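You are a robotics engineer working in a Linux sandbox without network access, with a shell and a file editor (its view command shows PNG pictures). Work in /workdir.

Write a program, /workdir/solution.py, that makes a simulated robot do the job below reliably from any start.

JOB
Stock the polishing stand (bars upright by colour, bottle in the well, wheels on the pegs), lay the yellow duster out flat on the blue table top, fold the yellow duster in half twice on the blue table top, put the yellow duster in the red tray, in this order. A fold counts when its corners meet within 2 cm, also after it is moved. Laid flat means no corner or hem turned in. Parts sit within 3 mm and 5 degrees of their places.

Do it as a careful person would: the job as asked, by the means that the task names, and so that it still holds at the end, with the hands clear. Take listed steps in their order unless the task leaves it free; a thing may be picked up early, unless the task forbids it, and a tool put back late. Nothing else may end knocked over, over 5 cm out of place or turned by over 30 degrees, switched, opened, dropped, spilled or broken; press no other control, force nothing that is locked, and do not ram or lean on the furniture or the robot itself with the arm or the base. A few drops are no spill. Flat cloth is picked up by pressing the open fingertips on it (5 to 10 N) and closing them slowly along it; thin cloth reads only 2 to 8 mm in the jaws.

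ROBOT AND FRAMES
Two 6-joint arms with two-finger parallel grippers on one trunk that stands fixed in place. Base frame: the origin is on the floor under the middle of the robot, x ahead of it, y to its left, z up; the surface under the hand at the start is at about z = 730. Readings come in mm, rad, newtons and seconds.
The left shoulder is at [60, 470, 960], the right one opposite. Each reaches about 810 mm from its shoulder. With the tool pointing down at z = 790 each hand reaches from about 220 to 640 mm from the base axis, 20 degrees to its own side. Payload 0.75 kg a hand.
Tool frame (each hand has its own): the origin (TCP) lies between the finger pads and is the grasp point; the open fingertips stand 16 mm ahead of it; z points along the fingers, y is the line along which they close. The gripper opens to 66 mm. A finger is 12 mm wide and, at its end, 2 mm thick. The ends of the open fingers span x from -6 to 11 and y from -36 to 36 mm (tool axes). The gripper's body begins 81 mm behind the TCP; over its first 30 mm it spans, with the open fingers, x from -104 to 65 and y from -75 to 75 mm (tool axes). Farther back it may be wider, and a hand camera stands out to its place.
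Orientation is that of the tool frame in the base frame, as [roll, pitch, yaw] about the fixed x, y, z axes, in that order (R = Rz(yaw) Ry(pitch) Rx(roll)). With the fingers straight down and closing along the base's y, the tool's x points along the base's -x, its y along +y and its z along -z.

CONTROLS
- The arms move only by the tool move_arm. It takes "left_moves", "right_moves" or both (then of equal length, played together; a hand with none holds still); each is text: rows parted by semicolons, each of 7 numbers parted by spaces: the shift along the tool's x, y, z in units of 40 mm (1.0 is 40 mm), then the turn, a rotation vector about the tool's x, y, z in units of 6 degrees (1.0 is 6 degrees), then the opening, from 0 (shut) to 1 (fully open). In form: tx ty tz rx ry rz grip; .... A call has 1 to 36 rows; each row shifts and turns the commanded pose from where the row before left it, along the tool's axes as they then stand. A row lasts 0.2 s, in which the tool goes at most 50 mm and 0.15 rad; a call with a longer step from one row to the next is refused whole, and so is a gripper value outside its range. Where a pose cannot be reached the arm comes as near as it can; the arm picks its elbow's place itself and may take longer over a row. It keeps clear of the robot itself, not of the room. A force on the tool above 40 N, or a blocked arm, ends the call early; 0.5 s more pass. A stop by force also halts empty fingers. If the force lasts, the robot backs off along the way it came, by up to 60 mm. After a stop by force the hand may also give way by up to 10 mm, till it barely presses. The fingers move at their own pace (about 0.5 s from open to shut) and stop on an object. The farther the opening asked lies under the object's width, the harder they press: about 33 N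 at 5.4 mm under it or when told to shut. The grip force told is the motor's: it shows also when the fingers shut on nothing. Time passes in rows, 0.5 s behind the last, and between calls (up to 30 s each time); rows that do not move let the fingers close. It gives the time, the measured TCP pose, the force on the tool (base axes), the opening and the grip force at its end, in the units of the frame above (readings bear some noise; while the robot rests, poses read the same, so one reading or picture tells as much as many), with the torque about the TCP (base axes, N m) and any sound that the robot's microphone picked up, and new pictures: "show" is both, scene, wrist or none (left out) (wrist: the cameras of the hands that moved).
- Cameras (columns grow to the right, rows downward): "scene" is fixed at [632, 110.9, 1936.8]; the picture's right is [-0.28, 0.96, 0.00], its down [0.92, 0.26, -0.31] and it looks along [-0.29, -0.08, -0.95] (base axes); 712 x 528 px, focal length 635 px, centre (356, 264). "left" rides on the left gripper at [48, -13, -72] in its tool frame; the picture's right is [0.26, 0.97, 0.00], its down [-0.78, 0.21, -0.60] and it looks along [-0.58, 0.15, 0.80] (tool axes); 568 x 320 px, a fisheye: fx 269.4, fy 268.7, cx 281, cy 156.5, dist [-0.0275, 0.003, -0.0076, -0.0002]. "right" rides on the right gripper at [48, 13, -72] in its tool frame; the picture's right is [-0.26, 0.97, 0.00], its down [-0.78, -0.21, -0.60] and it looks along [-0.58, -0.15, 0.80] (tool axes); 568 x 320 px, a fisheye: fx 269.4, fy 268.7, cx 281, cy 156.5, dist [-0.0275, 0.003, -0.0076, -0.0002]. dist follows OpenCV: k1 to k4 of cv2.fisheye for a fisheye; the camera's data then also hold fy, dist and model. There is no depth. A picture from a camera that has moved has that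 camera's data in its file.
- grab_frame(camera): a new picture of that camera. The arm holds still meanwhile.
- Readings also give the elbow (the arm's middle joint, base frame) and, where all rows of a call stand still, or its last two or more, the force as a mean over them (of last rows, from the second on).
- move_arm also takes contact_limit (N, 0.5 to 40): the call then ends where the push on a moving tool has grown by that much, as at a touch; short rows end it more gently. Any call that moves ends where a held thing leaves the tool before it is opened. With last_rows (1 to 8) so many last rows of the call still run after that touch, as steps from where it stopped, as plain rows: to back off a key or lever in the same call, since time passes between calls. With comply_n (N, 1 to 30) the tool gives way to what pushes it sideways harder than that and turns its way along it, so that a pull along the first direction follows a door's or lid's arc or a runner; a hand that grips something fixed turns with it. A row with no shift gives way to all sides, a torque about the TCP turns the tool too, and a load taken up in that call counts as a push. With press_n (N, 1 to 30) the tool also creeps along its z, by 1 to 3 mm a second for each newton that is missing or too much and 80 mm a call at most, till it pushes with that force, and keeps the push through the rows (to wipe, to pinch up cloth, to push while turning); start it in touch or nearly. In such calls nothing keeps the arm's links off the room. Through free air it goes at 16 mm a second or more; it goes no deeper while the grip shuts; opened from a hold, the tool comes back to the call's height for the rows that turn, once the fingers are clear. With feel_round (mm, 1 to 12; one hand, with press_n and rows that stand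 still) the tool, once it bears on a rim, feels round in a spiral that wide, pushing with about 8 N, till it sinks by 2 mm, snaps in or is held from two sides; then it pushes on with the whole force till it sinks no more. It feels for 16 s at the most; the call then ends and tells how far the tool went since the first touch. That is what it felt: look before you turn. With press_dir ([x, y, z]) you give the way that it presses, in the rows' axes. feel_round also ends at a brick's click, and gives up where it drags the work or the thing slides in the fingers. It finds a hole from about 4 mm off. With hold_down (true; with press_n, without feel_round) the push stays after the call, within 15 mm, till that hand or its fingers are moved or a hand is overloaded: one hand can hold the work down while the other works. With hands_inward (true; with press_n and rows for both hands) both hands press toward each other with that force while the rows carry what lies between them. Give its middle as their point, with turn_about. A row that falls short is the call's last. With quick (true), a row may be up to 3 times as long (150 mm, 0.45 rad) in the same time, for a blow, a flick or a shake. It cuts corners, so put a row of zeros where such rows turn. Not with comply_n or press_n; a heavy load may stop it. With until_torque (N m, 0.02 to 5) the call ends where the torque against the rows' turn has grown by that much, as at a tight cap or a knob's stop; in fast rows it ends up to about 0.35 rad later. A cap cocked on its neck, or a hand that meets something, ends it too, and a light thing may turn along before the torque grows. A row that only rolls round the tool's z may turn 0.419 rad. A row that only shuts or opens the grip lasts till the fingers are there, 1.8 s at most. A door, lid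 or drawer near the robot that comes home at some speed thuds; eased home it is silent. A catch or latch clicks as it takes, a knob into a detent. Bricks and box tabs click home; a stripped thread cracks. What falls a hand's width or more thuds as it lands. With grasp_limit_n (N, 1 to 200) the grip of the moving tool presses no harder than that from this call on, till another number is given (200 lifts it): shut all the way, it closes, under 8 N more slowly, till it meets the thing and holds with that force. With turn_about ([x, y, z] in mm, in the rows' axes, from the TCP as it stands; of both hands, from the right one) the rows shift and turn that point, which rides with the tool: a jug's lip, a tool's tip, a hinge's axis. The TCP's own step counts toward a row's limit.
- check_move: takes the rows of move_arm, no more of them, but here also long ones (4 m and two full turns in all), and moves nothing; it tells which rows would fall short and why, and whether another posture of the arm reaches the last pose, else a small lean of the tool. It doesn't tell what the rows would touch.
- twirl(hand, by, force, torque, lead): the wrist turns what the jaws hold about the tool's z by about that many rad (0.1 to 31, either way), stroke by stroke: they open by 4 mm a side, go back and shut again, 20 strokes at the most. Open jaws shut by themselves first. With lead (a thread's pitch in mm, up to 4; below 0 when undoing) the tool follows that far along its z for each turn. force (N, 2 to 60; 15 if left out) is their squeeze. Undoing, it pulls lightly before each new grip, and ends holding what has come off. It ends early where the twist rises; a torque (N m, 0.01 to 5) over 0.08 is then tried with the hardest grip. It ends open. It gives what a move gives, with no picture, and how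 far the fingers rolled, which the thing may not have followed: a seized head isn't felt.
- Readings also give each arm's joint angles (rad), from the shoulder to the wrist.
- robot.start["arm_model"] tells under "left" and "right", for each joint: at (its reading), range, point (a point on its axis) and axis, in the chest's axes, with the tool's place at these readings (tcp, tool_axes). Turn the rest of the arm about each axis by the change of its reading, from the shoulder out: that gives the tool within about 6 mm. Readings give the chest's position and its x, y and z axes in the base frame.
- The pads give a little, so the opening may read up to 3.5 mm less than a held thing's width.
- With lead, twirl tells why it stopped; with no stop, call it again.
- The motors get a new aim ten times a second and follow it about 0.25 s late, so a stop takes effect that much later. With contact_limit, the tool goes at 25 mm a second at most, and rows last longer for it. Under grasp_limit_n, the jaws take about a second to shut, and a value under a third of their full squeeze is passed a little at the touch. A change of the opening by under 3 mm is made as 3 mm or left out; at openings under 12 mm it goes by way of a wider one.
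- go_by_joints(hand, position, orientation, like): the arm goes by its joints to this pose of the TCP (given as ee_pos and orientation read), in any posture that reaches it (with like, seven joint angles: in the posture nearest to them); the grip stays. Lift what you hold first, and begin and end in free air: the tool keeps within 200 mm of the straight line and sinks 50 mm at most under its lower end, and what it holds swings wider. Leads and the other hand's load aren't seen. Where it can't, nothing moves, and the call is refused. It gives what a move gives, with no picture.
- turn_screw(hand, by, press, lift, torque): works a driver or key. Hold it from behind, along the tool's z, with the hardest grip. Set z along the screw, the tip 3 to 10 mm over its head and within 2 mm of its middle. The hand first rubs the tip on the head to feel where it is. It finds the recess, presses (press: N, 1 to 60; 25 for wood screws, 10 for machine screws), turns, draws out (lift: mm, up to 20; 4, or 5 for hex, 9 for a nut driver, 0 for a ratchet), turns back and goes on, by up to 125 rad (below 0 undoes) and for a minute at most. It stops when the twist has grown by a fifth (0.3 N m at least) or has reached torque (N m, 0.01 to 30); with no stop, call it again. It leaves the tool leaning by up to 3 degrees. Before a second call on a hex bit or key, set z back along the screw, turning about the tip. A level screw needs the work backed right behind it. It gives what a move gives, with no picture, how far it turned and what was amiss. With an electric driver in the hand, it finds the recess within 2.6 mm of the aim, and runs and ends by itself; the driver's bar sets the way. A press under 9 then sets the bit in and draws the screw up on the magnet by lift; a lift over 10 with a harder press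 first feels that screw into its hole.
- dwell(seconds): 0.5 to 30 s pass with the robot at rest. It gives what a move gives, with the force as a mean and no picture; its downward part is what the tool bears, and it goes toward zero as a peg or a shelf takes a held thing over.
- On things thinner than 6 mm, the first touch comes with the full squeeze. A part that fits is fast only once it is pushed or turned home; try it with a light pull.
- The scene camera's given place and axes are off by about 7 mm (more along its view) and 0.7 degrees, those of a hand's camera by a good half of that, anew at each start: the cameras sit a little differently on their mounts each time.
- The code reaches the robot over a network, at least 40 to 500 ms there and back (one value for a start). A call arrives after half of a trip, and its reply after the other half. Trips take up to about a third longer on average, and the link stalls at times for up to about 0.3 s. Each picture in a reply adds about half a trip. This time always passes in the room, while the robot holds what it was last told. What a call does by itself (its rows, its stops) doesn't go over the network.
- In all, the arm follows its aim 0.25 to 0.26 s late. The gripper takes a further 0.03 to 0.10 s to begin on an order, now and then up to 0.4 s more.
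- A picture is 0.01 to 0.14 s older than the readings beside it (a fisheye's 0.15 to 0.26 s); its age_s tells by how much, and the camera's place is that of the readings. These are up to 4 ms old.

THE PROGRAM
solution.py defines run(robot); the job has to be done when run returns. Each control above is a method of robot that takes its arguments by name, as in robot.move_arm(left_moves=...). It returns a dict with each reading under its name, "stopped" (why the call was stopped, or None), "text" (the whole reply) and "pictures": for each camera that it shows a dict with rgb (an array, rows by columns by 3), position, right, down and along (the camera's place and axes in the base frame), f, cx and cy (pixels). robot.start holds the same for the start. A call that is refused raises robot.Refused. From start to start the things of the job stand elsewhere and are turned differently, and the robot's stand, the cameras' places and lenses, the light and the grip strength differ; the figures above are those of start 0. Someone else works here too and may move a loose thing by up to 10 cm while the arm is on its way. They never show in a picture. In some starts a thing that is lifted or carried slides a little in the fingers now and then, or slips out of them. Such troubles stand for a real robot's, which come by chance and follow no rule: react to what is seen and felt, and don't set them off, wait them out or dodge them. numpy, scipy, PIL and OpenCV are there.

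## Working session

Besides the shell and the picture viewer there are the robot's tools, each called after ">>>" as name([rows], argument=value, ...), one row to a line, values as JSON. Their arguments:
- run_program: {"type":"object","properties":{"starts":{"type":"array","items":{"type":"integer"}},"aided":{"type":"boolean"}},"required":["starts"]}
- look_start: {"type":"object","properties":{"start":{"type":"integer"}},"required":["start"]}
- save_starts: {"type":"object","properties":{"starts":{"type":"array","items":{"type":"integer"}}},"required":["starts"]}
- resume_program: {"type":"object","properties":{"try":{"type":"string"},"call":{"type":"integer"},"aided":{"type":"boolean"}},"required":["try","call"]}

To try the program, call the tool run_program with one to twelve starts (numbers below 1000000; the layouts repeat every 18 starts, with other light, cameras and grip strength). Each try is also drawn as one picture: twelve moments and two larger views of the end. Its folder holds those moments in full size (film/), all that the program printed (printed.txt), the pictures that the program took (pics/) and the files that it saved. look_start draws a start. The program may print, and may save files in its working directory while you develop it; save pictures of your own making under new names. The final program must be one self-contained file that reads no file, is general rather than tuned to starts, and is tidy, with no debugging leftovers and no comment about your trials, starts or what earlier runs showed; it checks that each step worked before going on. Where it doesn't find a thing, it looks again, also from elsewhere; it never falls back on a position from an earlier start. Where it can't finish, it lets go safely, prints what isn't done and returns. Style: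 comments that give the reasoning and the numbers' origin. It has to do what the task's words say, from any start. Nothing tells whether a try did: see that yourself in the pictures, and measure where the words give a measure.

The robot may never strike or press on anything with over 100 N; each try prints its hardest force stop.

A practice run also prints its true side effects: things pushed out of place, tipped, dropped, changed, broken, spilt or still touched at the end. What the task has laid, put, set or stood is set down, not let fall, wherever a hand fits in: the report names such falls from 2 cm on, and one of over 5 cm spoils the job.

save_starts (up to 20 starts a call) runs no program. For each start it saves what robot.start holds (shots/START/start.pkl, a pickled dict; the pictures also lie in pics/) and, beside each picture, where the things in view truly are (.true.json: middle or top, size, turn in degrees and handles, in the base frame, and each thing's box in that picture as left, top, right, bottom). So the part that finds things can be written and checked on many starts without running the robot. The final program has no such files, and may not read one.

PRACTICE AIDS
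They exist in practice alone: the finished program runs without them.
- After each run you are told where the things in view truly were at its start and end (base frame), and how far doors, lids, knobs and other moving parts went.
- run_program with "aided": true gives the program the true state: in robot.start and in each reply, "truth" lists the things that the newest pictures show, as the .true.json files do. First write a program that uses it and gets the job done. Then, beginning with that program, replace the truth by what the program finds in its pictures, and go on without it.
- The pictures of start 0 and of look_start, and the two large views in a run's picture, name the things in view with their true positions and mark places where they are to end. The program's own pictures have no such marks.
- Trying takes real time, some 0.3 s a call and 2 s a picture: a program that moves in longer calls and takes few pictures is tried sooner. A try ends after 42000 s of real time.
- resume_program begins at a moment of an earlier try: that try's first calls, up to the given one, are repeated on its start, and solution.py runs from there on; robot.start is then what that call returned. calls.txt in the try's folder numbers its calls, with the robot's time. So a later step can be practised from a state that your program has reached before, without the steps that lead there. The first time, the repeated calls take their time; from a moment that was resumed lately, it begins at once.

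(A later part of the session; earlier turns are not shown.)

```bash
cd /workdir && cat src/60_hands.py && cat src/55_cloth.py
```

```text
# ---------------------------------------------------------------- pinching and carrying cloth

PINCH = np.array([TIP_X, 0.0, TIP])     # where the fingertips meet, in the tool frame
SPAN = 36.0                             # the opening with which a pinch begins; from less the cloth slips out
PRESS = 6.0                             # N; with the joints' friction the fingertips then press about 9
TILTS = np.arange(-24, 79, 3) * DEG
# Corner points of what the hand has within the box of its body: bracket, rails, camera, wrist and fingers.
HAND_SHAPE = np.vstack([box_points(-104, 0, -42, 42, -111, -81), box_points(-28, 28, -75, 75, -111, -81),
                        box_points(30, 72, -34, 34, -110, -61), box_points(-45, 45, -45, 45, -260, -140),
                        box_points(-2, 9, -20, 20, TIP, TIP)])


class Lost(Exception):
    """A hand did not get the duster, or no longer has it."""


def tips_at(point, heading, lean=0.0, pitch=0.0, roll=0.0):
    """A hand with its fingertips at a point, and the ridge in its jaws along `heading`. The fingers swing from
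    straight down by `lean` along the ridge, which leaves the jaws level, and then by `pitch` to its left."""
    R = rot(pitch * rot_z(heading)[:, 0]) @ hand_turn(heading, lean) @ rot_z(-roll)
    return Pose(point - R @ PINCH, R)


def reaching(arm, point, heading, least=-np.inf, roll=0.0):
    """Such poses for each of the TILTS in the arm's plane, with no less lean than `least`."""
    off = bearing(arm, point) - heading
    leans = np.maximum(least, np.arcsin(np.sin(TILTS) * np.cos(off)))
    pitches = np.arctan(np.tan(TILTS) * np.sin(off))
    return [tips_at(point, heading, lean, pitch, roll) for lean, pitch in zip(leans, pitches)]


def least_lean(apart):
    """Hands that face each other have to lean apart by so much, or their brackets meet."""
    return min(36 * DEG, (255 - apart) * 0.22 * DEG)


def tips(arm):
    return arm.pose(PINCH)


def holding(arm):
    return 0.8 < arm.width < 16         # empty jaws read 0, a pinch of the duster 2 and more


def angle_of(way):
    return np.arctan2(way[1], way[0])


def left_of(way):
    return np.array([-way[1], way[0]])


def bearing(arm, point):
    """The heading from the shoulder to a point: leaning this way lengthens the reach most."""
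    return angle_of(point[:2] - arm.shoulder[:2])


def heading_of(pose):
    """The heading that a hand has when it is set upright by the shortest turn."""
    axis = np.cross(pose.R[:, 2], -UP)
    return angle_of(-rot(unit(axis) * np.arctan2(norm(axis), -pose.R[2, 2])) @ pose.R[:, 0])


def hands_gaps(lefts, rights):
    """The gap between the hands for each pair of these poses: the widest slab that fits between them."""
    yaw = angle_of(lefts[0](PINCH) - rights[0](PINCH))
    normals = np.array([(rot_z(yaw + turn * DEG) @ rot_y(tilt * DEG))[:, 0]
                        for turn in (-30, 0, 30) for tilt in range(-45, 46, 15)]).T
    left, right = (np.array([pose(HAND_SHAPE) for pose in poses]) @ normals for poses in (lefts, rights))
    return (left.min(1)[:, None] - right.max(1)).max(2)


def forearm_gap(arm, pose, other):
    """How near the other hand, at its pose, is to the axis of this arm's forearm."""
    return norm(np.linspace(*arm.joints_at(arm.solve(pose)), 12)[:, None] - other(HAND_BODY)).min()


def paced(stations, speed):
    """One row of numbers for each row of a move through these stations."""
    lengths = np.r_[0, np.cumsum(norm(np.diff(stations, axis=0)) + 1e-3)]
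    marks = lengths[-1] * np.r_[0, eased(lengths[-1] / speed)]
    return np.array([np.interp(marks, lengths, column) for column in np.transpose(stations)]).T


def laying(run, length):
    """(way gone, height) for laying down what hangs `length` below the fingertips, on a run of that length.

    The lower hem touches down at once and is swept along the table, so that it trails and can't turn
    under. Then the hands come down on the arc on which a chain that drags on the table is just taut.
    """
    return [(20, 0.85 * length), (run - 0.68 * length - 12, 0.78 * length), (run - 0.46 * length - 12, 0.66 * length),
            (run - 0.27 * length - 12, 0.47 * length), (run - 0.09 * length - 12, 0.22 * length + 6), (run, 24), (run, 8)]


def flinging(end, way, start, run, length):
    """The points, one for each row, at which the fingertips fling out what hangs `length` below them, and lay it down.

    Let straight down, its lower end would as likely turn under as not. So the hands go along `way` for half of its
    swing, from `start` to `run` beyond the `end`, and drop as it whips out ahead of them. Then they draw it back, slowly
    lest it slide on. The numbers are those that opened the worst curled ends in a model of a hanging chain.
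    """
    low = 0.54 * length
    swing = [(start, length + 40), (0.47 * start + 0.53 * run, length + 22), (run, length + 40), (run - 32, min(length, low + 122))]
    drag = paced([(run - 46, low), (0.56 * (run - 46), 0.8 * low), (0.24 * (run - 46), 0.45 * low), (8, 24), (0, 9)], 28)
    return [at(end + step * way, height) for step, height in [*swing, *drag]]


class Pincher(Stocker):
    rolls = None                        # by how much each hand, as it pinched, was turned from facing the other

    def carried(self, arm, options, quick_rows):
        """A path through one of each row's poses: it tilts the hand as little and as smoothly as the reach and
        the things around allow. The first row of `options` is where the hand stands."""
        offs = np.array([rotvec(arm.pose.R @ pose.R.T) for pose in options[0]])
        first = np.argmin(norm(offs))
        columns, body = self.obstacles(), hand_points(8)
        change, calm_rows = np.abs(TILTS - TILTS[:, None]), len(options) - 1 - quick_rows
        totals, rows, choices, joints = 9 * change[first], [], [], []
        for k, poses in enumerate(options[1:], 1):
            askew = rot(offs[first] * max(0.0, 1 - k / max(12, 0.6 * calm_rows)))     # what the hand is turned otherwise goes out on the way
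            rows.append([Pose(pose(PINCH) - askew @ pose.R @ PINCH, askew @ pose.R) for pose in poses])
            joints.append(np.array([arm.solve(pose) for pose in rows[-1]]))
            rooms = np.minimum(joints[-1] - arm.low, arm.high - joints[-1]).min(1)
            gaps = np.array([min(columns.clearance(pose(body)), pose(HAND_BODY)[:, 2].min() - TABLE_Z) for pose in rows[-1]])
            steps = change + 99 * (change > (7 if k <= calm_rows else 19) * DEG)
            if k > calm_rows:           # a joint turns 0.4 rad in a row; for more, the row lasts longer
                steps = steps + 20 * (np.abs(joints[-1][:, None] - joints[-2]).max(2) - 0.36).clip(0)
            choices.append((totals + steps).argmin(1))
            totals = (totals + steps).min(1) + 0.3 * np.abs(TILTS) + 100 * (0.05 - rooms).clip(0) + 0.3 * (15 - gaps).clip(0)
        path, k = [], totals.argmin()
        for poses, choice in zip(rows[::-1], choices[::-1]):
            path.insert(0, poses[k])
            k = choice[k]
        gap, room = min(columns.clearance(pose(body)) for pose in path), min(arm.room(pose) for pose in path)
        if gap < 8 or room < 0: note("CARRY TIGHT", arm.name, gap, room)
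        return path

    def carry(self, arm, points, heading=None, speed=22.0, fling=()):
        """Take the fingertips through the points, and then through those of a `fling`, one in each row.
        By the last of the former the hand is turned to `heading`, or else in line with the arm."""
        points = paced([tips(arm), *points], speed)
        near, far = bearing(arm, points[0]), bearing(arm, points[-1])
        headings = np.linspace(near + wrap(heading_of(arm.pose) - near),
                               far + (0.0 if heading is None else wrap(heading - far)), len(points))
        rows = [*zip(points, headings), *((point, headings[-1]) for point in fling)]
        self.bear({arm: self.carried(arm, [reaching(arm, *row) for row in rows], len(fling))}, len(fling))

    def carry_both(self, middles, apart, speed=22.0, toe=0.0, fling=(), yaw=0.0):
        """The same for the middle between both hands' fingertips. By the second point the hands are so far apart
        and side by side, facing `yaw`. With `toe` they turn the ends of what they hold away from the robot."""
        left, right = tips(self.left), tips(self.right)
        undone = np.maximum(0.0, 1 - np.arange(len(middles) + 1) / 2)
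        yaws, spans = yaw + undone * wrap(angle_of(left - right) - np.pi / 2 - yaw), apart + undone * (norm(left - right) - apart)
        stations = [*paced(np.c_[[(left + right) / 2, *middles], 200 * yaws, spans], speed),     # a turn counts 200 mm a rad
                    *((*point, 0.0, apart) for point in fling)]
        paths = {arm: self.carried(arm, [
            reaching(arm, (x, y, z) + side * span / 2 * rot_z(turn / 200)[:, 1], turn / 200 - side * np.pi / 2,
                     least_lean(span), self.rolls[arm.name] - side * toe) for x, y, z, turn, span in stations], len(fling))
            for arm, side in zip(self.arms, (1, -1))}
        gap = min(hands_gaps([a], [b]).min() for a, b in zip(*paths.values()))
        if gap < 10: note("HANDS TIGHT", gap)
        self.bear(paths, len(fling))

    def bear(self, paths, quick_rows=0):
        """Play paths, their last rows in a quick call, and make sure that the hands still hold."""
        count = len(next(iter(paths.values()))) - quick_rows
        for part, options in [(slice(count), {})] + [(slice(count, None), {"quick": True})] * (quick_rows > 0):
            if options: cloth_truth(self, "sheet")
            if self.play({arm: path[part] for arm, path in paths.items()}, **options):
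                raise Lost
            self.check_hold(*paths)

    def check_hold(self, *arms):
        if not all(holding(arm) for arm in arms):
            raise Lost

    def pinch_options(self, arm, spot, along, turns, span):
        """(cost, pose) for the ways to pinch at a spot, with the ridge turned from the direction `along` by
        one of `turns`. Upright and unturned is best."""
        columns, points, ahead = self.obstacles(), hand_points(span), bearing(arm, spot)
        options = []
        for turn, flip in itertools.product(np.multiply(turns, DEG), (0, np.pi)):
            heading = angle_of(along) + turn + flip
            off = abs(wrap(heading - ahead))
            for lean in np.arange(-36, 37, 6) * DEG if off < 150 * DEG else ():
                pose = tips_at(at(spot, 0), heading, lean)
                if min(arm.room(pose), arm.room(hovering(pose, 75))) > 0.02:
                    gap = min(columns.clearance(pose(points)), columns.clearance(hovering(pose, 75)(points)))
                    if gap > 4:
                        options.append((1.5 * abs(lean) + lean ** 2 + abs(turn) + 0.25 * off - min(gap, 20) / 20, pose))
        return options

    def pinch_pose(self, arm, spot, along, turns=(0,), span=SPAN):
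        """The best of those poses, or None."""
        options = self.pinch_options(arm, spot, along, turns, span)
        return min(options, key=lambda option: option[0], default=(0, None))[1]

    def best_pair(self, lefts, rights):
        """Of both hands' options, the cheapest pair (cost, left pose, right pose) that leaves room between the
        hands, and with which the wrists can turn till the hands are side by side; or None."""
        if not lefts or not rights:
            return None
        turn = wrap(np.pi / 2 - angle_of(lefts[0][1](PINCH) - rights[0][1](PINCH)))
        costs = [np.array([cost + 99 * (abs(wrap(heading_of(pose) - bearing(arm, pose.p)) + turn) > 145 * DEG)
                           for cost, pose in options]) for arm, options in zip(self.arms, (lefts, rights))]
        lefts, rights = ([pose for _, pose in options] for options in (lefts, rights))
        totals = costs[0][:, None] + costs[1] + 99 * (hands_gaps(lefts, rights) < 15) + abs(turn) / 2
        for i, k in zip(*np.unravel_index(totals.argsort(axis=None), totals.shape)):
            if totals[i, k] > 50 or abs(turn) > 112 * DEG:
                return None
            # Closer than 65 mm the robot takes the arms to meet.
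            if min(forearm_gap(self.left, lefts[i], rights[k]), forearm_gap(self.right, rights[k], lefts[i])) > 70:
                return totals[i, k], lefts[i], rights[k]
        return None

    def pinch_both(self, left, right, span=SPAN):
        """Pinch at both poses, the nearer one first, since the other arm reaches over it. Returns their distance."""
        facing = angle_of(left(PINCH) - right(PINCH))
        self.rolls = {"left": heading_of(left) - facing - np.pi, "right": heading_of(right) - facing}
        for arm, pose in sorted(zip(self.arms, (left, right)), key=lambda pair: pair[1].p[0]):
            self.pinch(arm, pose, span)
        return norm(tips(self.left) - tips(self.right))

    def touch(self, arm, pose, span, force):
        """Come down on the table at a pose, the fingers `span` apart."""
        if pose is None:
            raise Lost
        self.fly(arm, hovering(pose, 75), opening=span)
        self.go(arm, hovering(pose, 18), speed=15)
        self.play({arm: [pose.raised(9)]})
        self.press(arm, force, 8)
        note("pressed", arm.name, tips(arm), arm.pose.p - pose.p, arm.force, "heading", heading_of(pose) / DEG, "lean", np.arccos(min(1, -pose.R[2, 2])) / DEG)

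    def stroke(self, arm, path, widths, force):
        """Go through a path on the table while the fingertips keep pressing."""
        self.play({arm: path}, {arm: widths}, pressing=True, press_n=force, press_dir=list(arm.aim_R.T @ -UP), grasp_limit_n=200)

    def pinch(self, arm, pose, span=SPAN, shift=(0.0, 0.0)):
        """Press the open fingertips on the table at a pose and close them, going by `shift` meanwhile."""
        self.touch(arm, pose, span, PRESS)
        widths = np.r_[np.linspace(span, 13, int(span / 6) - 1)[1:], 0, 0]       # the jaws take no small steps under 12 mm
        self.stroke(arm, [arm.pose.moved(np.r_[shift, 0] * (1 - width / span)) for width in widths], widths, PRESS)
        note("pinched", arm.name, arm.pose.p - pose.p, arm.force, arm.width)
        self.check_hold(arm)

    def let_go(self, *arms):
        self.hold_still({arm: 24.0 for arm in arms}, 2)
        self.play({arm: line(arm.pose, hovering(arm.pose, FLIGHT), 15) for arm in arms})
# ---------------------------------------------------------------- seeing the duster

SIDE = 292.0                            # of the square duster, measured in pictures of it lying flat
STEP = 2.0
BLUNT = 10.0                            # a corner that stays so far inside the square is turned in
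SHORTEST_HEM = 85.0                     # on less there is no room for both hands


def cross(a, b):
    return a[..., 0] * b[..., 1] - a[..., 1] * b[..., 0]


def meeting(first, second):
    """Where two lines, a point and a direction each, cross."""
    (a, u), (b, v) = first, second
    return a + u * cross(b - a, v) / (cross(u, v) + 1e-9)


class Corner:
    """A point of the outline with the directions of the two borders that leave it."""

    def __init__(self, point, legs, bow, view):
        self.point, self.legs = point, legs
        self.inward = unit(legs[0] + legs[1])
        self.angle = np.arccos(np.clip(legs[0] @ legs[1], -1, 1))
        # How unlike the duster's own corner it is, whose hems run straight and at a right angle: 1 to 2 for those.
        self.doubt = abs(self.angle - np.pi / 2) / (10 * DEG) + bow / 2
        # Folds make corners too, but mostly blunt ones, and their bulges are unevenly lit.
        grid = np.array([(a, b, 1) for a in range(5, 50, 3) for b in range(5, 50, 3) if a + b < 62], float)
        shade = np.log(view.colours(view.project(grid @ [[*legs[0], 0], [*legs[1], 0], at(point, 2)]), 0.5)[:, :2].mean(1) + 4)
        uneven = np.std(shade - grid @ np.linalg.lstsq(grid, shade, rcond=None)[0])
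        self.chance = 1 / (1 + np.exp(max(0.0, self.angle - np.pi / 2) / (10 * DEG)) * (uneven / 0.06) ** 1.6)

    @property
    def clean(self):
        return self.doubt < 3.3

    def inside(self, depth):
        return self.point + depth * self.inward


class Hem:
    """A straight stretch of the outline from a corner on; a whole one ends at the next corner."""

    def __init__(self, start, end, side, whole, chance=1.0, doubt=0.0):
        self.start, self.end, self.whole, self.chance, self.doubt = start, end, whole, chance, doubt
        self.way, self.length = unit(end - start), norm(end - start)
        self.inward = side * left_of(self.way)


class Cloth:
    """The duster's outline on the table, counterclockwise, with a point every STEP mm."""

    def __init__(self, view, blob, height):
        self.view = view
        contours = cv2.findContours(blob.astype(np.uint8), cv2.RETR_EXTERNAL, cv2.CHAIN_APPROX_NONE)[0]
        pixels = gaussian_filter1d(max(contours, key=len)[:, 0].astype(float), 1.0, axis=0, mode="wrap")
        pixels = self.on_edge(pixels)
        points = view.lift(pixels, height)[:, :2]
        if cross(points, np.roll(points, -1, 0)).sum() < 0:
            points = points[::-1]
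        along = np.r_[0, np.cumsum(norm(points - np.roll(points, -1, 0)))]
        self.outline = np.array([np.interp(np.arange(0, along[-1], STEP), along[:-1], axis) for axis in points.T]).T
        self.area = cross(points, np.roll(points, -1, 0)).sum() / 2
        self.middle = view.lift(mask_pixels(blob).mean(0), height)[:2]
        pixels = view.project(np.c_[self.outline, np.full(len(self.outline), TABLE_Z + height)])
        columns, rows = np.rint(pixels).astype(int).T
        self.free = view.shows(pixels) & grown(view.clear, -3)[rows.clip(0, blob.shape[0] - 1),
                                                               columns.clip(0, blob.shape[1] - 1)]

    def on_edge(self, pixels):
        """Move border pixels to where the colour is half way from yellow to its surroundings."""
        along = unit(np.roll(pixels, -2, 0) - np.roll(pixels, 2, 0))
        normals, offsets = np.c_[-along[:, 1], along[:, 0]], np.arange(-3, 3.1, 0.5)
        yellow = self.view.colours(pixels[:, None] + offsets[:, None] * normals[:, None]) @ (1.0, 0.3, -1.0)
        change = np.diff(yellow, axis=1) ** 2
        shift = change @ (offsets[1:] - 0.25) / (change.sum(1) + 1e-6)
        return pixels + gaussian_filter1d(shift, 1.0, mode="wrap")[:, None] * normals

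    def corners(self):
        """The outline's convex bends, sharpest first."""
        points, span = self.outline, int(30 / STEP)
        back, ahead = unit(np.roll(points, span, 0) - points), unit(np.roll(points, -span, 0) - points)
        angles = np.arctan2(cross(ahead, back), np.sum(ahead * back, 1)) % (2 * np.pi)
        found = []
        for k in np.argsort(angles):
            around = np.arange(k - span, k + span + 1) % len(points)
            if angles[k] > 140 * DEG or angles[around].min() < angles[k] or not self.free[around[5:-5]].all():
                continue
            lines, bow = [], 0.0
            for side in (1, -1):
                leg = (k + side * np.arange(int(8 / STEP), int(60 / STEP))) % len(points)
                leg = points[leg[self.free[leg]]] if self.free[leg].sum() > 8 else points[leg]
                axes = np.linalg.svd(leg - leg.mean(0))[2]
                lines.append((leg.mean(0), axes[0] * np.sign(axes[0] @ (leg.mean(0) - points[k]))))
                bow = max(bow, np.abs((leg - leg.mean(0)) @ axes[1]).max())
            meet = meeting(*lines)
            blunt = norm(meet - points[k])
            found.append(Corner(meet if blunt < 8 else points[k], (lines[0][1], lines[1][1]), max(bow, blunt / 3), self.view))
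        return found

    def hems(self):
        """The straight stretches of the outline that begin at a corner."""
        corners, found = [corner for corner in self.corners() if corner.doubt < 4.5], []
        for corner, side in itertools.product(corners, (1, -1)):
            first = np.argmin(norm(self.outline - corner.point))
            indices = (first + side * np.arange(int((SIDE + 24) / STEP))) % len(self.outline)
            run = self.outline[indices] - corner.point
            for k in range(len(run) - 1, int(SHORTEST_HEM / STEP), -1):
                way, length = unit(run[k]), norm(run[k])
                if (np.abs(cross(run[:k], way)).max() < 4 + length / 30 and way @ corner.legs[side < 0] > np.cos(20 * DEG)
                        and length > SHORTEST_HEM and self.free[indices[:k]].mean() > 0.8):
                    partners = [other for other in corners if norm(other.point - corner.point - run[k]) < 28
                                and norm(other.point - corner.point) > SIDE - 30]
                    if not partners or partners[0].chance < corner.chance:
                        found.append(Hem(corner.point, corner.point + run[k], side, False, corner.chance, corner.doubt))
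                    if partners and side > 0:
                        # A fold across the duster has two square corners as well, so a whole hem is less sure.
                        other = partners[0]
                        chance = np.sort([corner.chance, other.chance]) @ (0.3, 0.7) - 0.15
                        found.append(Hem(corner.point, other.point, side, True, chance, max(corner.doubt, other.doubt)))
                    break
        return found

    def rectangle(self):
        """Corners of the rectangle along whose sides most of the outline runs, counterclockwise."""
        points = self.outline[self.free]
        (x, y), size, angle = cv2.minAreaRect(points.astype(np.float32))

        def misses(v):
            local = np.abs((points - v[:2]) @ rot_z(v[2])[:2, :2])
            return (local - v[3:]).max(1)

        v = least_squares(misses, [x, y, angle * DEG, size[0] / 2, size[1] / 2], loss="cauchy",
                          f_scale=2.0, x_scale=[1, 1, 0.01, 1, 1]).x
        return v[:2] + (v[3:] * [(1, 1), (-1, 1), (-1, -1), (1, -1)]) @ rot_z(v[2])[:2, :2].T

    def frame(self):
        """That rectangle's middle, the direction of its sides that point away from the robot, and its depth and width."""
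        corners = self.rectangle()
        sides = np.roll(corners, -1, 0) - corners
        k = np.argmax(unit(sides)[:, 0])
        return corners.mean(0), unit(sides[k]), norm(sides[[k, k - 1]])

    def end(self, way, width, guess, depth):
        """The middle of the duster's last `depth` mm along `way`, and the direction that this end faces.
        The duster is `width` wide there, with its middle about in line with the point `guess`."""
        points = self.outline[self.free]
        front = (points @ way).max(initial=-1e3)
        points = points[points @ way > front - depth]
        if len(points) * STEP < 0.6 * width:
            raise Lost

        def misses(v):
            local = (points - v[:2]) @ rot_z(angle_of(way) + v[2])[:2, :2]
            return np.r_[softened(np.maximum(local[:, 0], np.abs(local[:, 1]) - width / 2), 2.0), cross(way, v[:2] - guess) / 20]

        starts = [guess + (front - 3 - guess @ way) * way + aside * left_of(way) for aside in (0, -20, 20)]
        v = min((least_squares(misses, [*start, 0.0], x_scale=[1, 1, 0.01]) for start in starts), key=lambda fit: fit.cost).x
        return v[:2], rot_z(angle_of(way) + v[2])[:2, 0]

    def chord(self, point, way, half_width=12.0):
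        """The middle and the length of the cloth's extent along `way` through a point."""
        offsets = self.outline - point
        along = offsets[np.abs(cross(offsets, way)) < half_width] @ way
        if not along.min(initial=0) < 0 < along.max(initial=0):
            raise Lost
        back, front = np.median(along[along < 0]), np.median(along[along > 0])
        return point + (back + front) / 2 * way, front - back

    def nearest(self, point):
        return self.outline[np.argmin(norm(self.outline - point))]

    def square(self):
        """Whether the whole square shows, its corners perhaps turned in."""
        return np.abs(sides_of(self.rectangle()) - SIDE).max() < 22

    def quad(self):
        """Where the hems would meet if they ran straight on at each corner of that rectangle."""
        corners, meets = self.rectangle(), []
        for k, corner in enumerate(corners):
            lines = []
            for other in corners[[k - 1, k - 3]]:
                way, offsets = unit(other - corner), self.outline - corner
                along, aside = offsets @ way, cross(way, offsets)
                near = (np.abs(aside) < 25) & (along > 30) & (along < 150)
                fit = least_squares(lambda v: v[0] + v[1] * along[near] / 100 - aside[near], [0, 0], loss="cauchy").x if near.any() else (0, 0)
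                lines.append((corner + fit[0] * left_of(way), way + fit[1] / 100 * left_of(way)))
            meets.append(meeting(*lines))
        return np.array(meets)

    def shortfalls(self):
        """How far the outline stays from each of those points."""
        return np.array([norm(self.outline - corner).min() for corner in self.quad()])

    def sides(self):
        """The hems of that square, less what is turned in at their ends."""
        corners, trims = self.quad(), [1.4 * short * (short > BLUNT) for short in self.shortfalls().clip(0, 35)]
        ways = unit(corners - np.roll(corners, 1, 0))
        return [Hem(corners[k - 1] + trims[k - 1] * ways[k], corners[k] - trims[k] * ways[k], 1, True) for k in range(4)]

    def flat(self, blunt):
        return (self.area > 0.96 * SIDE ** 2 and np.abs(sides_of(self.rectangle()) - SIDE).max() < 14
                and self.shortfalls().max() < blunt)


def sides_of(corners):
    return norm(corners - np.roll(corners, -1, 0))


def cloth_in(view, height=2.0):
    """The duster as a picture shows it, taken to lie so high over the table; None if it doesn't show."""
    # The arms are known only roughly by their poses. Better, all that is neither duster nor table hides something.
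    known, view.clear = view.clear, np.ones_like(view.clear)
    yellow, (u, v) = view.painted("yellow"), (view.chroma - view.reference).transpose(2, 0, 1)
    view.clear = known | grown(grown(yellow | (v - u > -0.2) & (view.light > 22), 2), -2)
    found = blobs(grown(grown(yellow, 2), -2), 300)
    return Cloth(view, found[0], height) if found else None
```

```bash
cd /workdir && cat dev/main_f1.py && cat dev/debug.py && cat dev/exp.py && cat build.py && cat b.sh
```

```text
def spy_corner(w, spot):
    for arm in sorted(w.arms, key=lambda arm: norm(arm.shoulder[:2] - spot)):
        for lean in (0, 20, 35):
            pose = w.viewpoint(arm, at(spot, 0), bearing(arm, spot), lean * DEG, 80)
            if pose:
                w.park(w.other(arm)); w.fly(arm, pose, opening=66); v = w.look(arm); note('PEEK', spot); return v
def rel(w, tag):
    w.release(); cloth = w.duster(); t = true(w, 'yellow duster')[0]; c = np.array(t['own_corners']) - (0, 0, 730)
    note('=', tag, c.astype(int).tolist(), 'top', t['top_z'] - 730, {'%d%d' % (i, j): round(norm(c[i] - c[j])) for i in range(4) for j in range(i) if norm(c[i] - c[j]) < 120}, np.round(cloth.frame()[2]))
    checkpoint(w); return cloth
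def folds(w, cloth):
    w.fold_across(cloth); cloth = rel(w, 'f1')
    w.smooth(cloth, -X, [(118, 62, 0), (-118, 62, 0)], 5.0); cloth = rel(w, 's1')
    m, ahead, size = cloth.frame()
    for side in (1, -1): spy_corner(w, m - (size[0] / 2 - 15) * ahead + side * (size[1] / 2 - 15) * left_of(ahead))
    w.park()
    w.fold_along(cloth); cloth = rel(w, 'f2')
    w.smooth(cloth, -Y, [(25, 85, 15), (-45, 75, 15)], 10.0); cloth = rel(w, 's2')
    w.smooth(cloth, -Y, [(-62, 58, 0)], 10.0); cloth = rel(w, 's3')
    m, ahead, size = cloth.frame(); spy_corner(w, m - (size[0] / 2 - 15) * ahead - (size[1] / 2 - 15) * left_of(ahead)); w.park()
    w.into_tray(cloth); cloth = rel(w, 'tray')
    m, ahead, size = cloth.frame(); spy_corner(w, m - (size[0] / 2 - 15) * ahead - (size[1] / 2 - 15) * left_of(ahead)); w.park()
def run(robot):
    path = resumed(robot)
    w = restore(Folder, robot, path) if path else Folder(Spy(robot))
    try:
        if not path:
            w.calibrate(); w.stock(); note('STOCKED'); checkpoint(w)
        note('bed', w.bed)
        cloth = w.spread(18); note('FLAT')
        folds(w, cloth)
    except Exception:
        note(traceback.format_exc())
import pickle, time, traceback
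np.set_printoptions(suppress=True, precision=1, linewidth=220)
_OUT = open('out.txt', 'w')
_STATE = {'n': 0, 't': 0, 'log': [], 'w0': time.time()}
def note(*words):
    print('[%d %.0fs %.0fw]' % (_STATE['n'], _STATE['t'], time.time() - _STATE['w0']), *[('%.2f' % w if isinstance(w, float) else w) for w in words], file=_OUT, flush=True)
class Spy:
    def __init__(s, robot): s.r = robot; s.start = robot.start; s.Refused = robot.Refused; s.truth = robot.start.get('truth')
    def __getattr__(s, name):
        def call(**k):
            r = getattr(s.r, name)(**k); _STATE['n'] += 1; _STATE['t'] = r.get('time', _STATE['t'])
            if r.get('truth'): s.truth = r['truth']
            s.last = r
            if r.get('stopped'): note('STOP', r['stopped'][:70])
            ex = [l for l in r['text'].split('\n') if not l.startswith(('time', 'left_', 'right_', 'chest', 'left joints', 'right joints', 'taken', 'stopped', 'stops so far'))]
            if ex: note('TEXT', ' / '.join(ex)[:200])
            return r
        return call
_look = World.look
def _spy_look(self, arm=None):
    v = _look(self, arm)
    d = dict(rgb=v.rgb.astype(np.uint8), lens=v.lens.__dict__, p=v.pose.p, R=v.pose.R, clear=np.packbits(v.clear), ref=v.reference, name=arm.name if arm else 'scene',
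             truth=getattr(self.robot, 'truth', None), hands={a.name: (a.pose.p, a.pose.R, a.width) for a in self.arms}, given={k: self.given[k] + self.errors[k] for k in ('stand', 'table') if k in self.given})
    pickle.dump(d, open('v%03d.pkl' % _STATE['n'], 'wb'))
    v.number = _STATE['n']
    return v
World.look = _spy_look
def save_world(w, f='world.pkl'):
    pickle.dump(dict(errors=w.errors, given={k: (v.p, v.R) if isinstance(v, Pose) else v for k, v in w.given.items()}, refs=w.references), open(f, 'wb'))
class _P(pickle.Pickler):
    def persistent_id(s, o):
        if isinstance(o, Pose): return ('Pose', o.p, o.R)
        if isinstance(o, Part): return ('Part', o.colour, o.pose.p, o.pose.R)
        if isinstance(o, Arm): return ('Arm', o.name)
        if isinstance(o, (View, Matches, Spy)): return ('none',)
        return None
def checkpoint(w, tag=''):
    note('CHECKPOINT', tag)
    d = {k: v for k, v in w.__dict__.items() if k not in ('robot', 'sightings', 'left', 'right', 'arms')}
    _P(open('ck%03d.pkl' % _STATE['n'], 'wb')).dump(dict(w=d, arms={a.name: a.__dict__ for a in w.arms}, n=_STATE['n'], truth=w.robot.truth))
def restore(cls, robot, path):
    w = cls.__new__(cls); w.robot = Spy(robot); w.left = Arm.__new__(Arm); w.right = Arm.__new__(Arm); w.arms = (w.left, w.right); w.sightings = []
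    class U(pickle.Unpickler):
        def persistent_load(s, i): return Pose(i[1], i[2]) if i[0] == 'Pose' else getattr(w, i[1]) if i[0] == 'Arm' else Part(i[1], Pose(i[2], i[3])) if i[0] == 'Part' else None
    d = U(open(path, 'rb')).load(); w.__dict__.update(d['w'])
    for k, v in d['arms'].items(): getattr(w, k).__dict__.update(v)
    _STATE['n'] = d['n']
    if not w.robot.truth: w.robot.truth = d['truth']
    return w
def resumed(robot):
    """The checkpoint, of those named in dev/resume.txt, that fits the state in which this run begins."""
    if robot.start['time'] < 0.5: return None
    class U(pickle.Unpickler):
        def persistent_load(s, i): return i
    def miss(path):
        d = U(open(path, 'rb')).load()
        return sum(norm(d['arms'][n]['read_pose'][1] - robot.start[n + '_ee_pos']) for n in ('left', 'right'))
    paths = ['/workdir/runs/' + l.strip() for l in open('/workdir/dev/resume.txt') if l.strip()]
    best = min(paths, key=miss); note('resumed', best, miss(best))
    return best
def true(w, name): return [t for t in (w.robot.truth or []) if t['name'] == name]
def cloth_truth(w, tag=''):
    if tag in ('tent', 'sheet', 'laid') or tag.endswith('!'): w.look()
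    t = true(w, 'yellow duster')
    if not t: note(tag, 'no cloth truth'); return None
    c = np.array(t[0]['own_corners']); c[:, 2] -= 730
    note(tag, 'CLOTH', c.astype(int).tolist(), 'sides', np.round(norm(c - np.roll(c, -1, 0))).astype(int).tolist(), 'top', t[0]['top_z'] - 730, 'open', t[0].get('lies_open'))
    return c
def lay(w, arms, y, apart, x0, x1, L, headings=None, speed=18, z1=8):
    """hands hang at x0, sweep, end at x1"""
    d = np.sign(x1 - x0); run = abs(x1 - x0); sweep = run - L + 25
    st = [(8, L + 12), (sweep, L - 35), (sweep + 0.62 * (run - sweep), 0.5 * L), (run - 18, 25), (run, z1)]
    w.carry({arm: [at((x0 + d * s, y + side * apart / 2), h) for s, h in st] for arm, side in arms}, speed=speed, headings=headings)
def iron(w, outs, span=36):
    for arm, out in outs.items():
        w.press(arm, 3, tips(arm)[2] - TABLE_Z - 3)
        here = arm.pose; widths = np.array([13., 20, 27, 34, 40])
        w.play({arm: [here.moved(np.r_[out * k / 2, 0]) for k in widths]}, {arm: widths}, pressing=True, press_n=3, press_dir=list(arm.aim_R.T @ -UP))
        w.go(arm, hovering(arm.pose, FLIGHT), speed=15)
def report(w, tag):
    cloth = w.duster(); c = cloth_truth(w, tag); r = cloth.rectangle()
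    note('RECT', np.round(r).tolist(), sides_of(r), cloth.shortfalls(), cloth.area ** .5); checkpoint(w)
    return cloth, c
def near_pair(c):
    k = min(range(4), key=lambda k: c[k, 0] + c[k - 1, 0]); a, b = c[k, :2], c[k - 1, :2]
    a, b = (a, b) if a[1] > b[1] else (b, a); u = unit(a - b); n = np.array([u[1], -u[0]])
    return (a, unit(n - u)), (b, unit(n + u))
def gaps(c):
    return {(i, j): round(norm((c[i] - c[j])[:2])) for i in range(4) for j in range(i) if norm(c[i] - c[j]) < 90}
def quad(cloth):
    """near-right, near-left, far-left, far-right"""
    r = cloth.rectangle(); pts = [k.point for k in cloth.corners()]
    out = []
    for p in r:
        q = min(pts, key=lambda q: norm(q - p)) if pts else p
        out.append(q if norm(q - p) < 15 else p)
    m = r.mean(0)
    return np.array(sorted(out, key=lambda p: np.arctan2(*(p - m)[::-1]) % (2 * np.pi)))[[2, 1, 0, 3]]
def peek(w, arm, spot, yaw, lean=0., lowest=90):
    pose = w.viewpoint(arm, at(spot, 0), yaw * DEG, lean * DEG, lowest)
    if pose: w.fly(arm, pose, opening=66); return w.look(arm)
def scan(w, arm, a, b, count, yaw=0., lean=-20., height=150.):
    views = []
    for k, p in enumerate(np.linspace(a, b, count)):
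        pose = Pose(at(p, height), hand_turn(yaw * DEG, lean * DEG))
        if arm.room(pose) < 0.02: note('no room', p); continue
        w.fly(arm, pose, opening=66) if not views else w.go(arm, pose)
        views.append(w.look(arm))
    w.park(arm); return views
def queued():
    lines = open('/workdir/dev/queue.txt').read().strip().split('\n')
    open('/workdir/dev/queue.txt', 'w').write('\n'.join(lines[1:]) + '\n'); note('JOB', lines[0]); return lines[0]
import sys,glob
parts=sorted(glob.glob('/workdir/src/*.py'))
txt='\n\n'.join(open(p).read().strip('\n')+'\n' for p in parts)
if len(sys.argv)>1:
    txt+='\n\n'+open('/workdir/dev/debug.py').read()+'\n\n'+open(sys.argv[1]).read()
open('/workdir/solution.py','w').write(txt)
open('/workdir/dev/lib.py','w').write('\n\n'.join(open(p).read() for p in parts))
#!/bin/sh
cat dev/exp.py dev/$1.py > /tmp/main.py && python3 build.py /tmp/main.py
```

```bash
cd /workdir && ls runs/089_start32 | head -80; tail -15 runs/089_start32/out.txt | cut -c1-250; tail -8 runs/089_start32/calls.txt | cut -c1-250; cat runs/089_start32/printed.txt | tail; ls -la --time-style=full-iso runs/089_start32 | tail -12; echo; tail -6 runs/039_start14/out.txt | cut -c1-250; tail -5 runs/039_start14/calls.txt | cut -c1-250
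```

```text
calls.txt
ck216.pkl
ck217.pkl
ck229.pkl
film
film.png
out.txt
pics
printed.txt
solution.py
v002.pkl
v004.pkl
v006.pkl
v008.pkl
v010.pkl
v012.pkl
v015.pkl
v017.pkl
v019.pkl
v021.pkl
v023.pkl
v025.pkl
v027.pkl
v028.pkl
v030.pkl
v032.pkl
v038.pkl
v050.pkl
v051.pkl
v053.pkl
v055.pkl
v061.pkl
v072.pkl
v073.pkl
v075.pkl
v077.pkl
v083.pkl
v094.pkl
v095.pkl
v097.pkl
v099.pkl
v105.pkl
v114.pkl
v125.pkl
v126.pkl
v128.pkl
v130.pkl
v132.pkl
v138.pkl
v148.pkl
v149.pkl
v151.pkl
v153.pkl
v159.pkl
v170.pkl
v171.pkl
v173.pkl
v175.pkl
v181.pkl
v192.pkl
v193.pkl
v195.pkl
v197.pkl
v203.pkl
v215.pkl
v217.pkl
v224.pkl
v229.pkl
v236.pkl
[216 341s 395w] bed [417.4 177.7]
[217 341s 396w] SPREAD? CLOTH [[528, 154, 4], [502, 55, 3], [471, 214, 41], [568, 287, 1]] sides [102, 166, 128, 139] top 59.00 open 0.30
[217 341s 396w] RECT [146.7 220.4] [41.7 11.  22.3 21.2] 155.67 [(1.7, 0.2), (3.1, 0.5), (1.2, 0.3), (4.2, 0.0)] [(136, False), (118, False), (117, False)]
[217 341s 396w] CHECKPOINT 
[217 341s 396w] DOING T
[221 350s 405w] pressed left [510.1  73.4 731.6] [ 3.2 -2.1  1.6] [-6.6  6.   7.3] heading -57.39 lean 6.00
[222 358s 437w] pinched left [ 5.8 -5.   1.4] [-1.6  1.3  7.7] 3.20
[224 364s 458w] sheet CLOTH [[500, 157, 187], [502, 183, 429], [519, 217, 188], [483, 211, 65]] sides [243, 244, 128, 134] top 449.00 open 0.14
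[229 377s 485w] SPREAD? CLOTH [[418, 98, 19], [594, 268, 2], [530, 127, 1], [457, 170, 4]] sides [245, 155, 85, 83] top 38.00 open 0.40
[229 377s 485w] RECT [276.  154.5] [22.8 15.7 23.4  1.3] 185.05 [(3.9, 0.5), (4.4, 0.5), (4.1, 0.0)] [(197, False), (207, False), (98, False)]
[229 377s 485w] CHECKPOINT 
[229 377s 485w] DOING TT
[233 385s 495w] pressed left [351.3 178.5 731.5] [ 2.5 -1.   1.5] [-1.5  1.5 12.7] heading 31.90 lean 0.00
[234 388s 505w] pinched left [ 2.7 -0.3  1.5] [-0.9  1.4  8.6] 2.30
[236 395s 525w] sheet CLOTH [[468, 191, 334], [513, 190, 179], [522, 131, 131], [528, 198, 286]] sides [161, 77, 169, 77] top 448.00 open 0.11
232 383.5 s move_arm
233 385.3 s move_arm
234 388.3 s move_arm
235 394.9 s move_arm
236 395.0 s grab_frame
237 399.9 s move_arm
238 402.0 s move_arm
239 404.9 s move_arm
-rw-r--r--   1 agent agent  571313 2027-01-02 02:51:34.169712479 +0000 v175.pkl
-rw-r--r--   1 agent agent  571566 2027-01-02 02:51:43.906010710 +0000 v181.pkl
-rw-r--r--   1 agent agent  571566 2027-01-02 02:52:00.307810794 +0000 v192.pkl
-rw-r--r--   1 agent agent 1178311 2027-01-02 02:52:01.294029930 +0000 v193.pkl
-rw-r--r--   1 agent agent  571694 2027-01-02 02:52:05.424300964 +0000 v195.pkl
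-rw-r--r--   1 agent agent  571694 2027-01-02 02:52:07.758196273 +0000 v197.pkl
-rw-r--r--   1 agent agent  571695 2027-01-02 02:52:16.696541427 +0000 v203.pkl
-rw-r--r--   1 agent agent  571695 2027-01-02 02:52:40.677893669 +0000 v215.pkl
-rw-r--r--   1 agent agent 1178553 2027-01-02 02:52:44.155183516 +0000 v217.pkl
-rw-r--r--   1 agent agent 1178643 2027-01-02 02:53:46.561707453 +0000 v224.pkl
-rw-r--r--   1 agent agent 1178553 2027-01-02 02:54:12.678455813 +0000 v229.pkl
-rw-r--r--   1 agent agent 1178643 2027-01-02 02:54:53.193319082 +0000 v236.pkl

[205 356s 423w] RECT [196.9 178.3] [ 7.1 23.4 26.7 32.3] 157.21 [(0.8, 0.4), (3.1, 0.1), (2.4, 0.7)] [(135, False), (141, False), (102, False)]
[205 356s 423w] CHECKPOINT 
[205 356s 423w] DOING T
[209 369s 440w] pressed left [506.3  87.5 731.9] [ 0.8 -0.7  1.9] [-5.5  6.1  8.4] heading 171.33 lean 0.00
[210 381s 495w] pinched left [ 2.8 -2.6  1.9] [-3.7  3.2  8. ] 5.10
[212 388s 522w] hung! CLOTH [[298, -1, 157], [283, 6, 371], [244, -33, 158], [269, -8, 34]] sides [215, 220, 129, 127] top 403.00 open 0.14
213 395.1 s move_arm
214 396.4 s move_arm
215 398.8 s move_arm
216 402.8 s move_arm
217 402.9 s grab_frame
```

```bash
cd /workdir && cat src/10_arm.py && cat src/45_room.py
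```

```text
# ---------------------------------------------------------------- arms

ROW_MM, ROW_RAD = 48.0, 0.145           # just under what a row may do


class Arm:
    """One arm. Its joint angles are taken in the right arm's sense and always with the elbow up."""

    def __init__(self, name, start):
        self.name = name
        model = start["arm_model"][name]
        points, chest = np.array(model["point"]), np.array([0.0, 0.0, start["chest position"][2]])
        upper = points[3] - points[1]
        self.shoulder = points[1] + chest
        self.upper, self.fore = norm(upper), norm(points[5] - points[3])
        self.hand = norm(np.array(model["tcp"]) - points[5])
        self.crook = np.arctan2(norm(upper[:2]), upper[2]) - model["at"][1]
        ranges = np.delete(np.array(model["range"]), 2, axis=0)
        # Stay off the joints' ends, off the stretched elbow and off the straight wrist.
        self.low = np.maximum(ranges[:, 0] + 0.08, [-9, -9, self.crook + 0.27, -2.0, 0.2, -9])
        self.high = np.minimum(ranges[:, 1] - 0.06, [9, 9, 2.75, 2.0, 9, 9])
        self.offset = np.zeros(6)       # true joint angles less their readings, found by calibration
        self.side = np.zeros(6)         # the way each joint last moved, -1 to 1
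        self.slack = np.zeros(3)        # how far the aim lies inside what the hand presses on
        self.aim_R = DOWN.copy()        # rows are given in the commanded axes; they start straight down
        self.opening = FULL_OPEN
        self.read(start)

    def read(self, reply):
        turn = Rotation.from_euler("xyz", reply[self.name + "_orientation"]).as_matrix()
        self.read_pose = Pose(reply[self.name + "_ee_pos"], turn)
        self.read_q = self.solve(self.read_pose)
        self.width = reply[self.name + "_width"]
        self.force = np.array(reply[self.name + "_contact_force"])

    @property
    def q(self):
        return self.read_q + self.offset

    @property
    def pose(self):
        return self.forward(self.q)

    def joints_at(self, q):
        """Elbow and wrist."""
        heading = rot_z(q[0])
        elbow = self.shoulder + heading @ rot_y(q[1] + self.crook)[:, 2] * self.upper
        return elbow, elbow + heading @ rot_y(q[1] + q[2])[:, 2] * self.fore

    def forward(self, q):
        R = rot_z(q[0]) @ rot_y(q[1] + q[2]) @ rot_z(q[3]) @ rot_y(q[4]) @ rot_z(q[5])
        return Pose(self.joints_at(q)[1] + self.hand * R[:, 2], R)

    def solve(self, pose):
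        """Joint angles for a tool pose; beyond its reach the arm comes out stretched."""
        w = pose.p - self.hand * pose.R[:, 2] - self.shoulder
        cos_bend = (w @ w - self.upper ** 2 - self.fore ** 2) / (2 * self.upper * self.fore)
        bend = np.arccos(np.clip(cos_bend, -1, 1))
        slope = np.arctan2(np.hypot(w[0], w[1]), w[2])
        slope -= np.arctan2(self.fore * np.sin(bend), self.upper + self.fore * np.cos(bend))
        heading = np.arctan2(w[1], w[0])
        M = (rot_z(heading) @ rot_y(slope + bend)).T @ pose.R
        return np.array([heading, slope - self.crook, bend + self.crook, np.arctan2(M[1, 2], M[0, 2]),
                         np.arccos(np.clip(M[2, 2], -1, 1)), np.arctan2(M[2, 1], -M[2, 0])])

    def room(self, pose):
        """How far the joint nearest to its limit stays off it; below zero the pose is out of reach."""
        q = self.solve(pose)
        return min((q - self.low).min(), (self.high - q).min())

    def play(self, q):
        """How far friction leaves each joint behind its aim: half the gap between the step responses
        in the two directions. It grows with the load, so at the shoulder with the wrist's reach."""
        reach = norm((self.joints_at(q)[1] - self.shoulder)[:2])
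        return np.array([2.2, 2.5 + 0.028 * reach, 4.0, 2.0, 2.0, 1.0]) * 1e-3

    def aims(self, path):
        """Poses to command so that the true hand runs through `path`, friction allowed for."""
        last, side = self.q, self.side.copy()
        poses, sides = [self.forward(self.read_q + self.play(last) * side).moved(self.slack)], [side]
        for pose in path:
            q = np.clip(self.solve(pose), self.low - 0.05, self.high + 0.05)
            side = np.clip(side + (q - last) / 1e-3, -1, 1)     # a step of 2 mrad counts as a reversal
            poses.append(self.forward(q - self.offset + self.play(q) * side))
            sides.append(side)
            last = q
        return poses, sides

    def swing(self, goal, here=None, speed=34.0):
        """A path through free air: the TCP on a straight line, the wrist unwinding as its joints must."""
        here = here or self.pose
        q0, q1 = self.solve(here), self.solve(goal)

        def along(part):
            by_joints = self.forward(q0 + part * (q1 - q0))
            return Pose(here.p + part * (goal.p - here.p), by_joints.R)

        steps = [along(part) for part in np.linspace(0, 1, 9)]
        if min(self.room(pose) for pose in steps[1:-1]) < min(0.0, self.room(here)):
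            def along(part):
                return self.forward(q0 + part * (q1 - q0))
            steps = [along(part) for part in np.linspace(0, 1, 9)]
        return [along(part) for part in eased(rows_needed(steps, speed))]


def rows_needed(poses, speed):
    pairs = list(zip(poses, poses[1:]))
    return max(sum(norm(b.p - a.p) for a, b in pairs) / speed,
               sum(norm(rotvec(b.R @ a.R.T)) for a, b in pairs) / 0.11)


def eased(rows):
    """Fractions of a way that takes `rows` rows at full speed, with a soft start and stop."""
    count = int(np.ceil(rows + (1.5 if rows > 1 else 0.5)))
    index = np.arange(count) + 0.5
    pace = np.minimum(1.0, np.minimum(index, count - index) / 1.5)
    return np.cumsum(pace) / pace.sum()


def line(start, goal, speed=30.0):
    """A straight path, `speed` mm a row at the most."""
    return [start.toward(goal, part) for part in eased(rows_needed([start, goal], speed))]


def through(poses, speed=30.0):
    return [pose for a, b in zip(poses, poses[1:]) for pose in line(a, b, speed)]


class Mover:
    """Plays paths of true tool poses on the robot."""

    def __init__(self, robot):
        self.robot = robot
        self.left, self.right = Arm("left", robot.start), Arm("right", robot.start)
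        self.arms = (self.left, self.right)

    def other(self, arm):
        return self.left if arm is self.right else self.right

    def play(self, paths, openings=None, pressing=False, **options):
        """Run {arm: poses}. `openings` gives an arm one width, or one for each pose.

        With `pressing` the path ends against something. Returns why the robot stopped, or None.
        """
        count = max(len(path) for path in paths.values())
        tracks = {}
        for arm, path in paths.items():
            widths = list(np.atleast_1d((openings or {}).get(arm, arm.opening)))
            widths += widths[-1:] * (count - len(widths))
            tracks[arm] = (*arm.aims(list(path) + [path[-1]] * (count - len(path))), widths)
        rows = {arm: [] for arm in paths}
        for i in range(count):
            pieces = max(max(norm(aims[i + 1].p - aims[i].p) / ROW_MM,
                             norm(rotvec(aims[i + 1].R @ aims[i].R.T)) / ROW_RAD)
                         for aims, _, _ in tracks.values())
            pieces = int(pieces / (3 if options.get("quick") else 1)) + 1
            for arm, (aims, sides, widths) in tracks.items():
                step = ((aims[i + 1].p - aims[i].p) / pieces, rotvec(aims[i + 1].R @ aims[i].R.T) / pieces)
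                rows[arm] += [(*step, widths[i], sides[i + 1])] * pieces
        stopped = None
        for first in range(0, len(next(iter(rows.values()))), 36):
            stopped = self.send({arm: rows[arm][first:first + 36] for arm in paths}, options)
            if stopped:
                break
        for arm, path in paths.items():
            short = path[-1].p[2] - arm.pose.p[2]
            arm.slack = min(0.0, short) * UP if pressing and not stopped else np.zeros(3)
        return stopped

    def send(self, rows, options):
        texts, turns = {}, {}
        for arm, steps in rows.items():
            R, lines, turns[arm] = arm.aim_R, [], []
            for shift, turn, width, _ in steps:
                numbers = [*(R.T @ shift / 40), *(R.T @ turn / (6 * DEG)), np.clip(width / FULL_OPEN, 0, 1)]
                lines.append(" ".join("%.5f" % number for number in numbers))
                R = rot(turn) @ R
                turns[arm].append(R)
            texts[arm.name + "_moves"] = ";".join(lines)
        reply = self.robot.move_arm(**texts, **options)
        for arm in self.arms:
            arm.read(reply)
        for arm, steps in rows.items():
            done = -1
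            if reply["stopped"]:
                words = reply["stopped"].replace(":", " ").replace(",", " ").split()
                numbers = [int(b) for a, b in zip(words, words[1:]) if a == "row" and b.isdigit()]
                done = min(numbers[0], len(steps)) - 1 if numbers else -1
            arm.aim_R, arm.opening, arm.side = turns[arm][done], steps[done][2], steps[done][3]
            if norm(rotvec(arm.aim_R @ arm.read_pose.R.T)) > 5 * DEG:
                arm.aim_R = arm.read_pose.R     # the robot has taken its aim back to where it stands
        return reply["stopped"]

    def go(self, arm, *goals, speed=30.0, opening=None, **options):
        """Straight lines through the goals."""
        openings = None if opening is None else {arm: opening}
        return self.play({arm: through([arm.pose, *goals], speed)}, openings, **options)

    def hold_still(self, openings, rows=1, **options):
        """Rows without motion, in which the fingers go to {arm: width, or one width for each row}."""
        steps = {arm: [(np.zeros(3), np.zeros(3), width, arm.side) for width in np.resize(widths, rows)]
                 for arm, widths in openings.items()}
        return self.send(steps, options)

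    def press(self, arm, force, way):
        """Creep straight down, by about `way` mm, till the hand pushes with `force`."""
        rows = min(36, int(max(0.0, way) / 3.2) + 4)        # through the air it creeps 16 mm a second
        self.play({arm: [arm.pose.raised(-1.5)] * rows}, pressing=True,
                  press_n=force, press_dir=list(arm.aim_R.T @ -UP))

    def settle(self, goals, within=1.2, tries=3):
        """Correct what friction has left between the hands and their goals."""
        for _ in range(tries):
            off = {arm: [goal] for arm, goal in goals.items()
                   if norm((arm.pose.p - goal.p) * [1, 1, 0.5]) > within}
            if not off:
                return
            self.play(off)
# ---------------------------------------------------------------- keeping the hand clear

TIP_X = 3.4                             # the middle of the fingertips along the tool's x
FLIGHT = 105.0                          # over the table; the tallest thing, the bottle in its well, is 86


def spaced(*ranges):
    return np.array(list(itertools.product(*(np.linspace(a, b, int((b - a) / 14) + 2) if b > a else [a]
                                             for a, b in ranges))))


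# The gripper's body as described, and a box round the camera.
HAND_BODY = np.vstack([spaced((-104, 65), (-75, 75), (-81, -81)), spaced((30, 72), (-34, 34), (-61, -61)),
                       spaced((72, 72), (-34, 34), (-110, -75)), spaced((65, 65), (-75, 75), (-125, -95)),
                       spaced((-104, -104), (-40, 40), (-125, -95)), spaced((45, 45), (-40, 40), (-200, -140))])


def hand_points(width):
    """Points on the hand in the tool frame. The fingers widen and thicken from their tips on."""
    fingers = [(x, side * (width / 2 + out), TIP - up) for up in range(0, 76, 6) for side in (-1, 1)
               for x in (-1.4 - 0.19 * up, 8.2 + 0.15 * up) for out in (0.0, 2 + 0.6 * up)]
    return np.vstack([fingers, HAND_BODY])


class Columns:
    """Obstacles as upright columns: (pose, half sizes, rounding, top over the table) each."""

    def __init__(self, columns):
        self.middles = np.array([pose.p[:2] for pose, *_ in columns])
        self.turns = np.exp(-1j * np.array([pose.yaw for pose, *_ in columns]))
        self.halves, self.radii, self.tops = (np.array([column[k] for column in columns], float) for k in (1, 2, 3))

    def clearance(self, points):
        local = ((points[:, None, :2] - self.middles) @ (1, 1j)) * self.turns
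        dx, dy = np.abs(local.real) - self.halves[:, 0], np.abs(local.imag) - self.halves[:, 1]
        aside = np.hypot(dx.clip(0), dy.clip(0)) + np.maximum(dx, dy).clip(None, 0) - self.radii
        over = points[:, 2:] - TABLE_Z - self.tops
        return (np.hypot(aside.clip(0), over.clip(0)) + np.maximum(aside, over).clip(None, 0)).min()


class Pilot(Finder):
    """Moves the hands between the things."""

    def obstacles(self, but=None):
        stand = self.stand
        columns = [(on_table(PLATFORM_X - 500, 0), (500, 590), 0, PLATFORM_Z - TABLE_Z),
                   (self.table * Pose((TABLE_HALF[0] + 470, 0, 0)), (500, 2000), 0, 2000),    # the wall's rails
                   (stand * Pose((np.mean(RACK[:2]), np.mean(RACK[2:]), 0)),
                    (np.ptp(RACK[:2]) / 2, np.ptp(RACK[2:]) / 2), 0, RACK_TOP),
                   (stand * Pose((*WELL, 0)), (0, 0), WELL_RADIUS, RACK_TOP)]
        columns += [(stand * Pose((*peg, 0)), (0, 0), 5, PEG_TOP) for peg in PEGS]
        columns += [(self.tray * Pose(R=rot_z(k * np.pi / 2)) * Pose((TRAY_HALF - 3, 0, 0)), (3, TRAY_HALF), 0, TRAY_RIM)
                    for k in range(4)]
        for part in self.loose + self.seated:
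            if part is but:
                continue
            top = part.points[:, 2].max() - TABLE_Z
            if part.upright and part.kind != "bar":
                columns.append((part.pose, (0, 0), SHAPES[part.kind][:, 0].max(), top))
            else:
                (x, y), size, angle = cv2.minAreaRect(part.points[:, :2].astype(np.float32))
                columns.append((on_table(x, y, angle * DEG), np.divide(size, 2), 0, top))
        return Columns(columns)

    def fly(self, arm, goal, load=np.zeros((0, 3)), opening=None, but=None):
        """Swing to a goal, by the lowest arc that keeps the hand and its load (tool frame) clear."""
        columns, here = self.obstacles(but), arm.pose
        points = np.vstack([hand_points(max(arm.width, opening or 0)), load])
        enough = min(15.0, columns.clearance(here(points)) - 3, columns.clearance(goal(points)) - 3)
        ways = []
        for height in (0, FLIGHT + 10, FLIGHT + 50, FLIGHT + 100):
            a, b = (pose.raised(max(0.0, TABLE_Z + height - pose(points)[:, 2].min())) for pose in (here, goal))
            path = (line(here, a) if a.p[2] > here.p[2] else []) + arm.swing(b, a)
            path += line(b, goal) if b.p[2] > goal.p[2] else []
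            ways.append((min(columns.clearance(pose(points)) for pose in path), path))
            if ways[-1][0] > enough:
                break
        return self.play({arm: max(ways, key=lambda way: way[0])[1]}, None if opening is None else {arm: opening})
```

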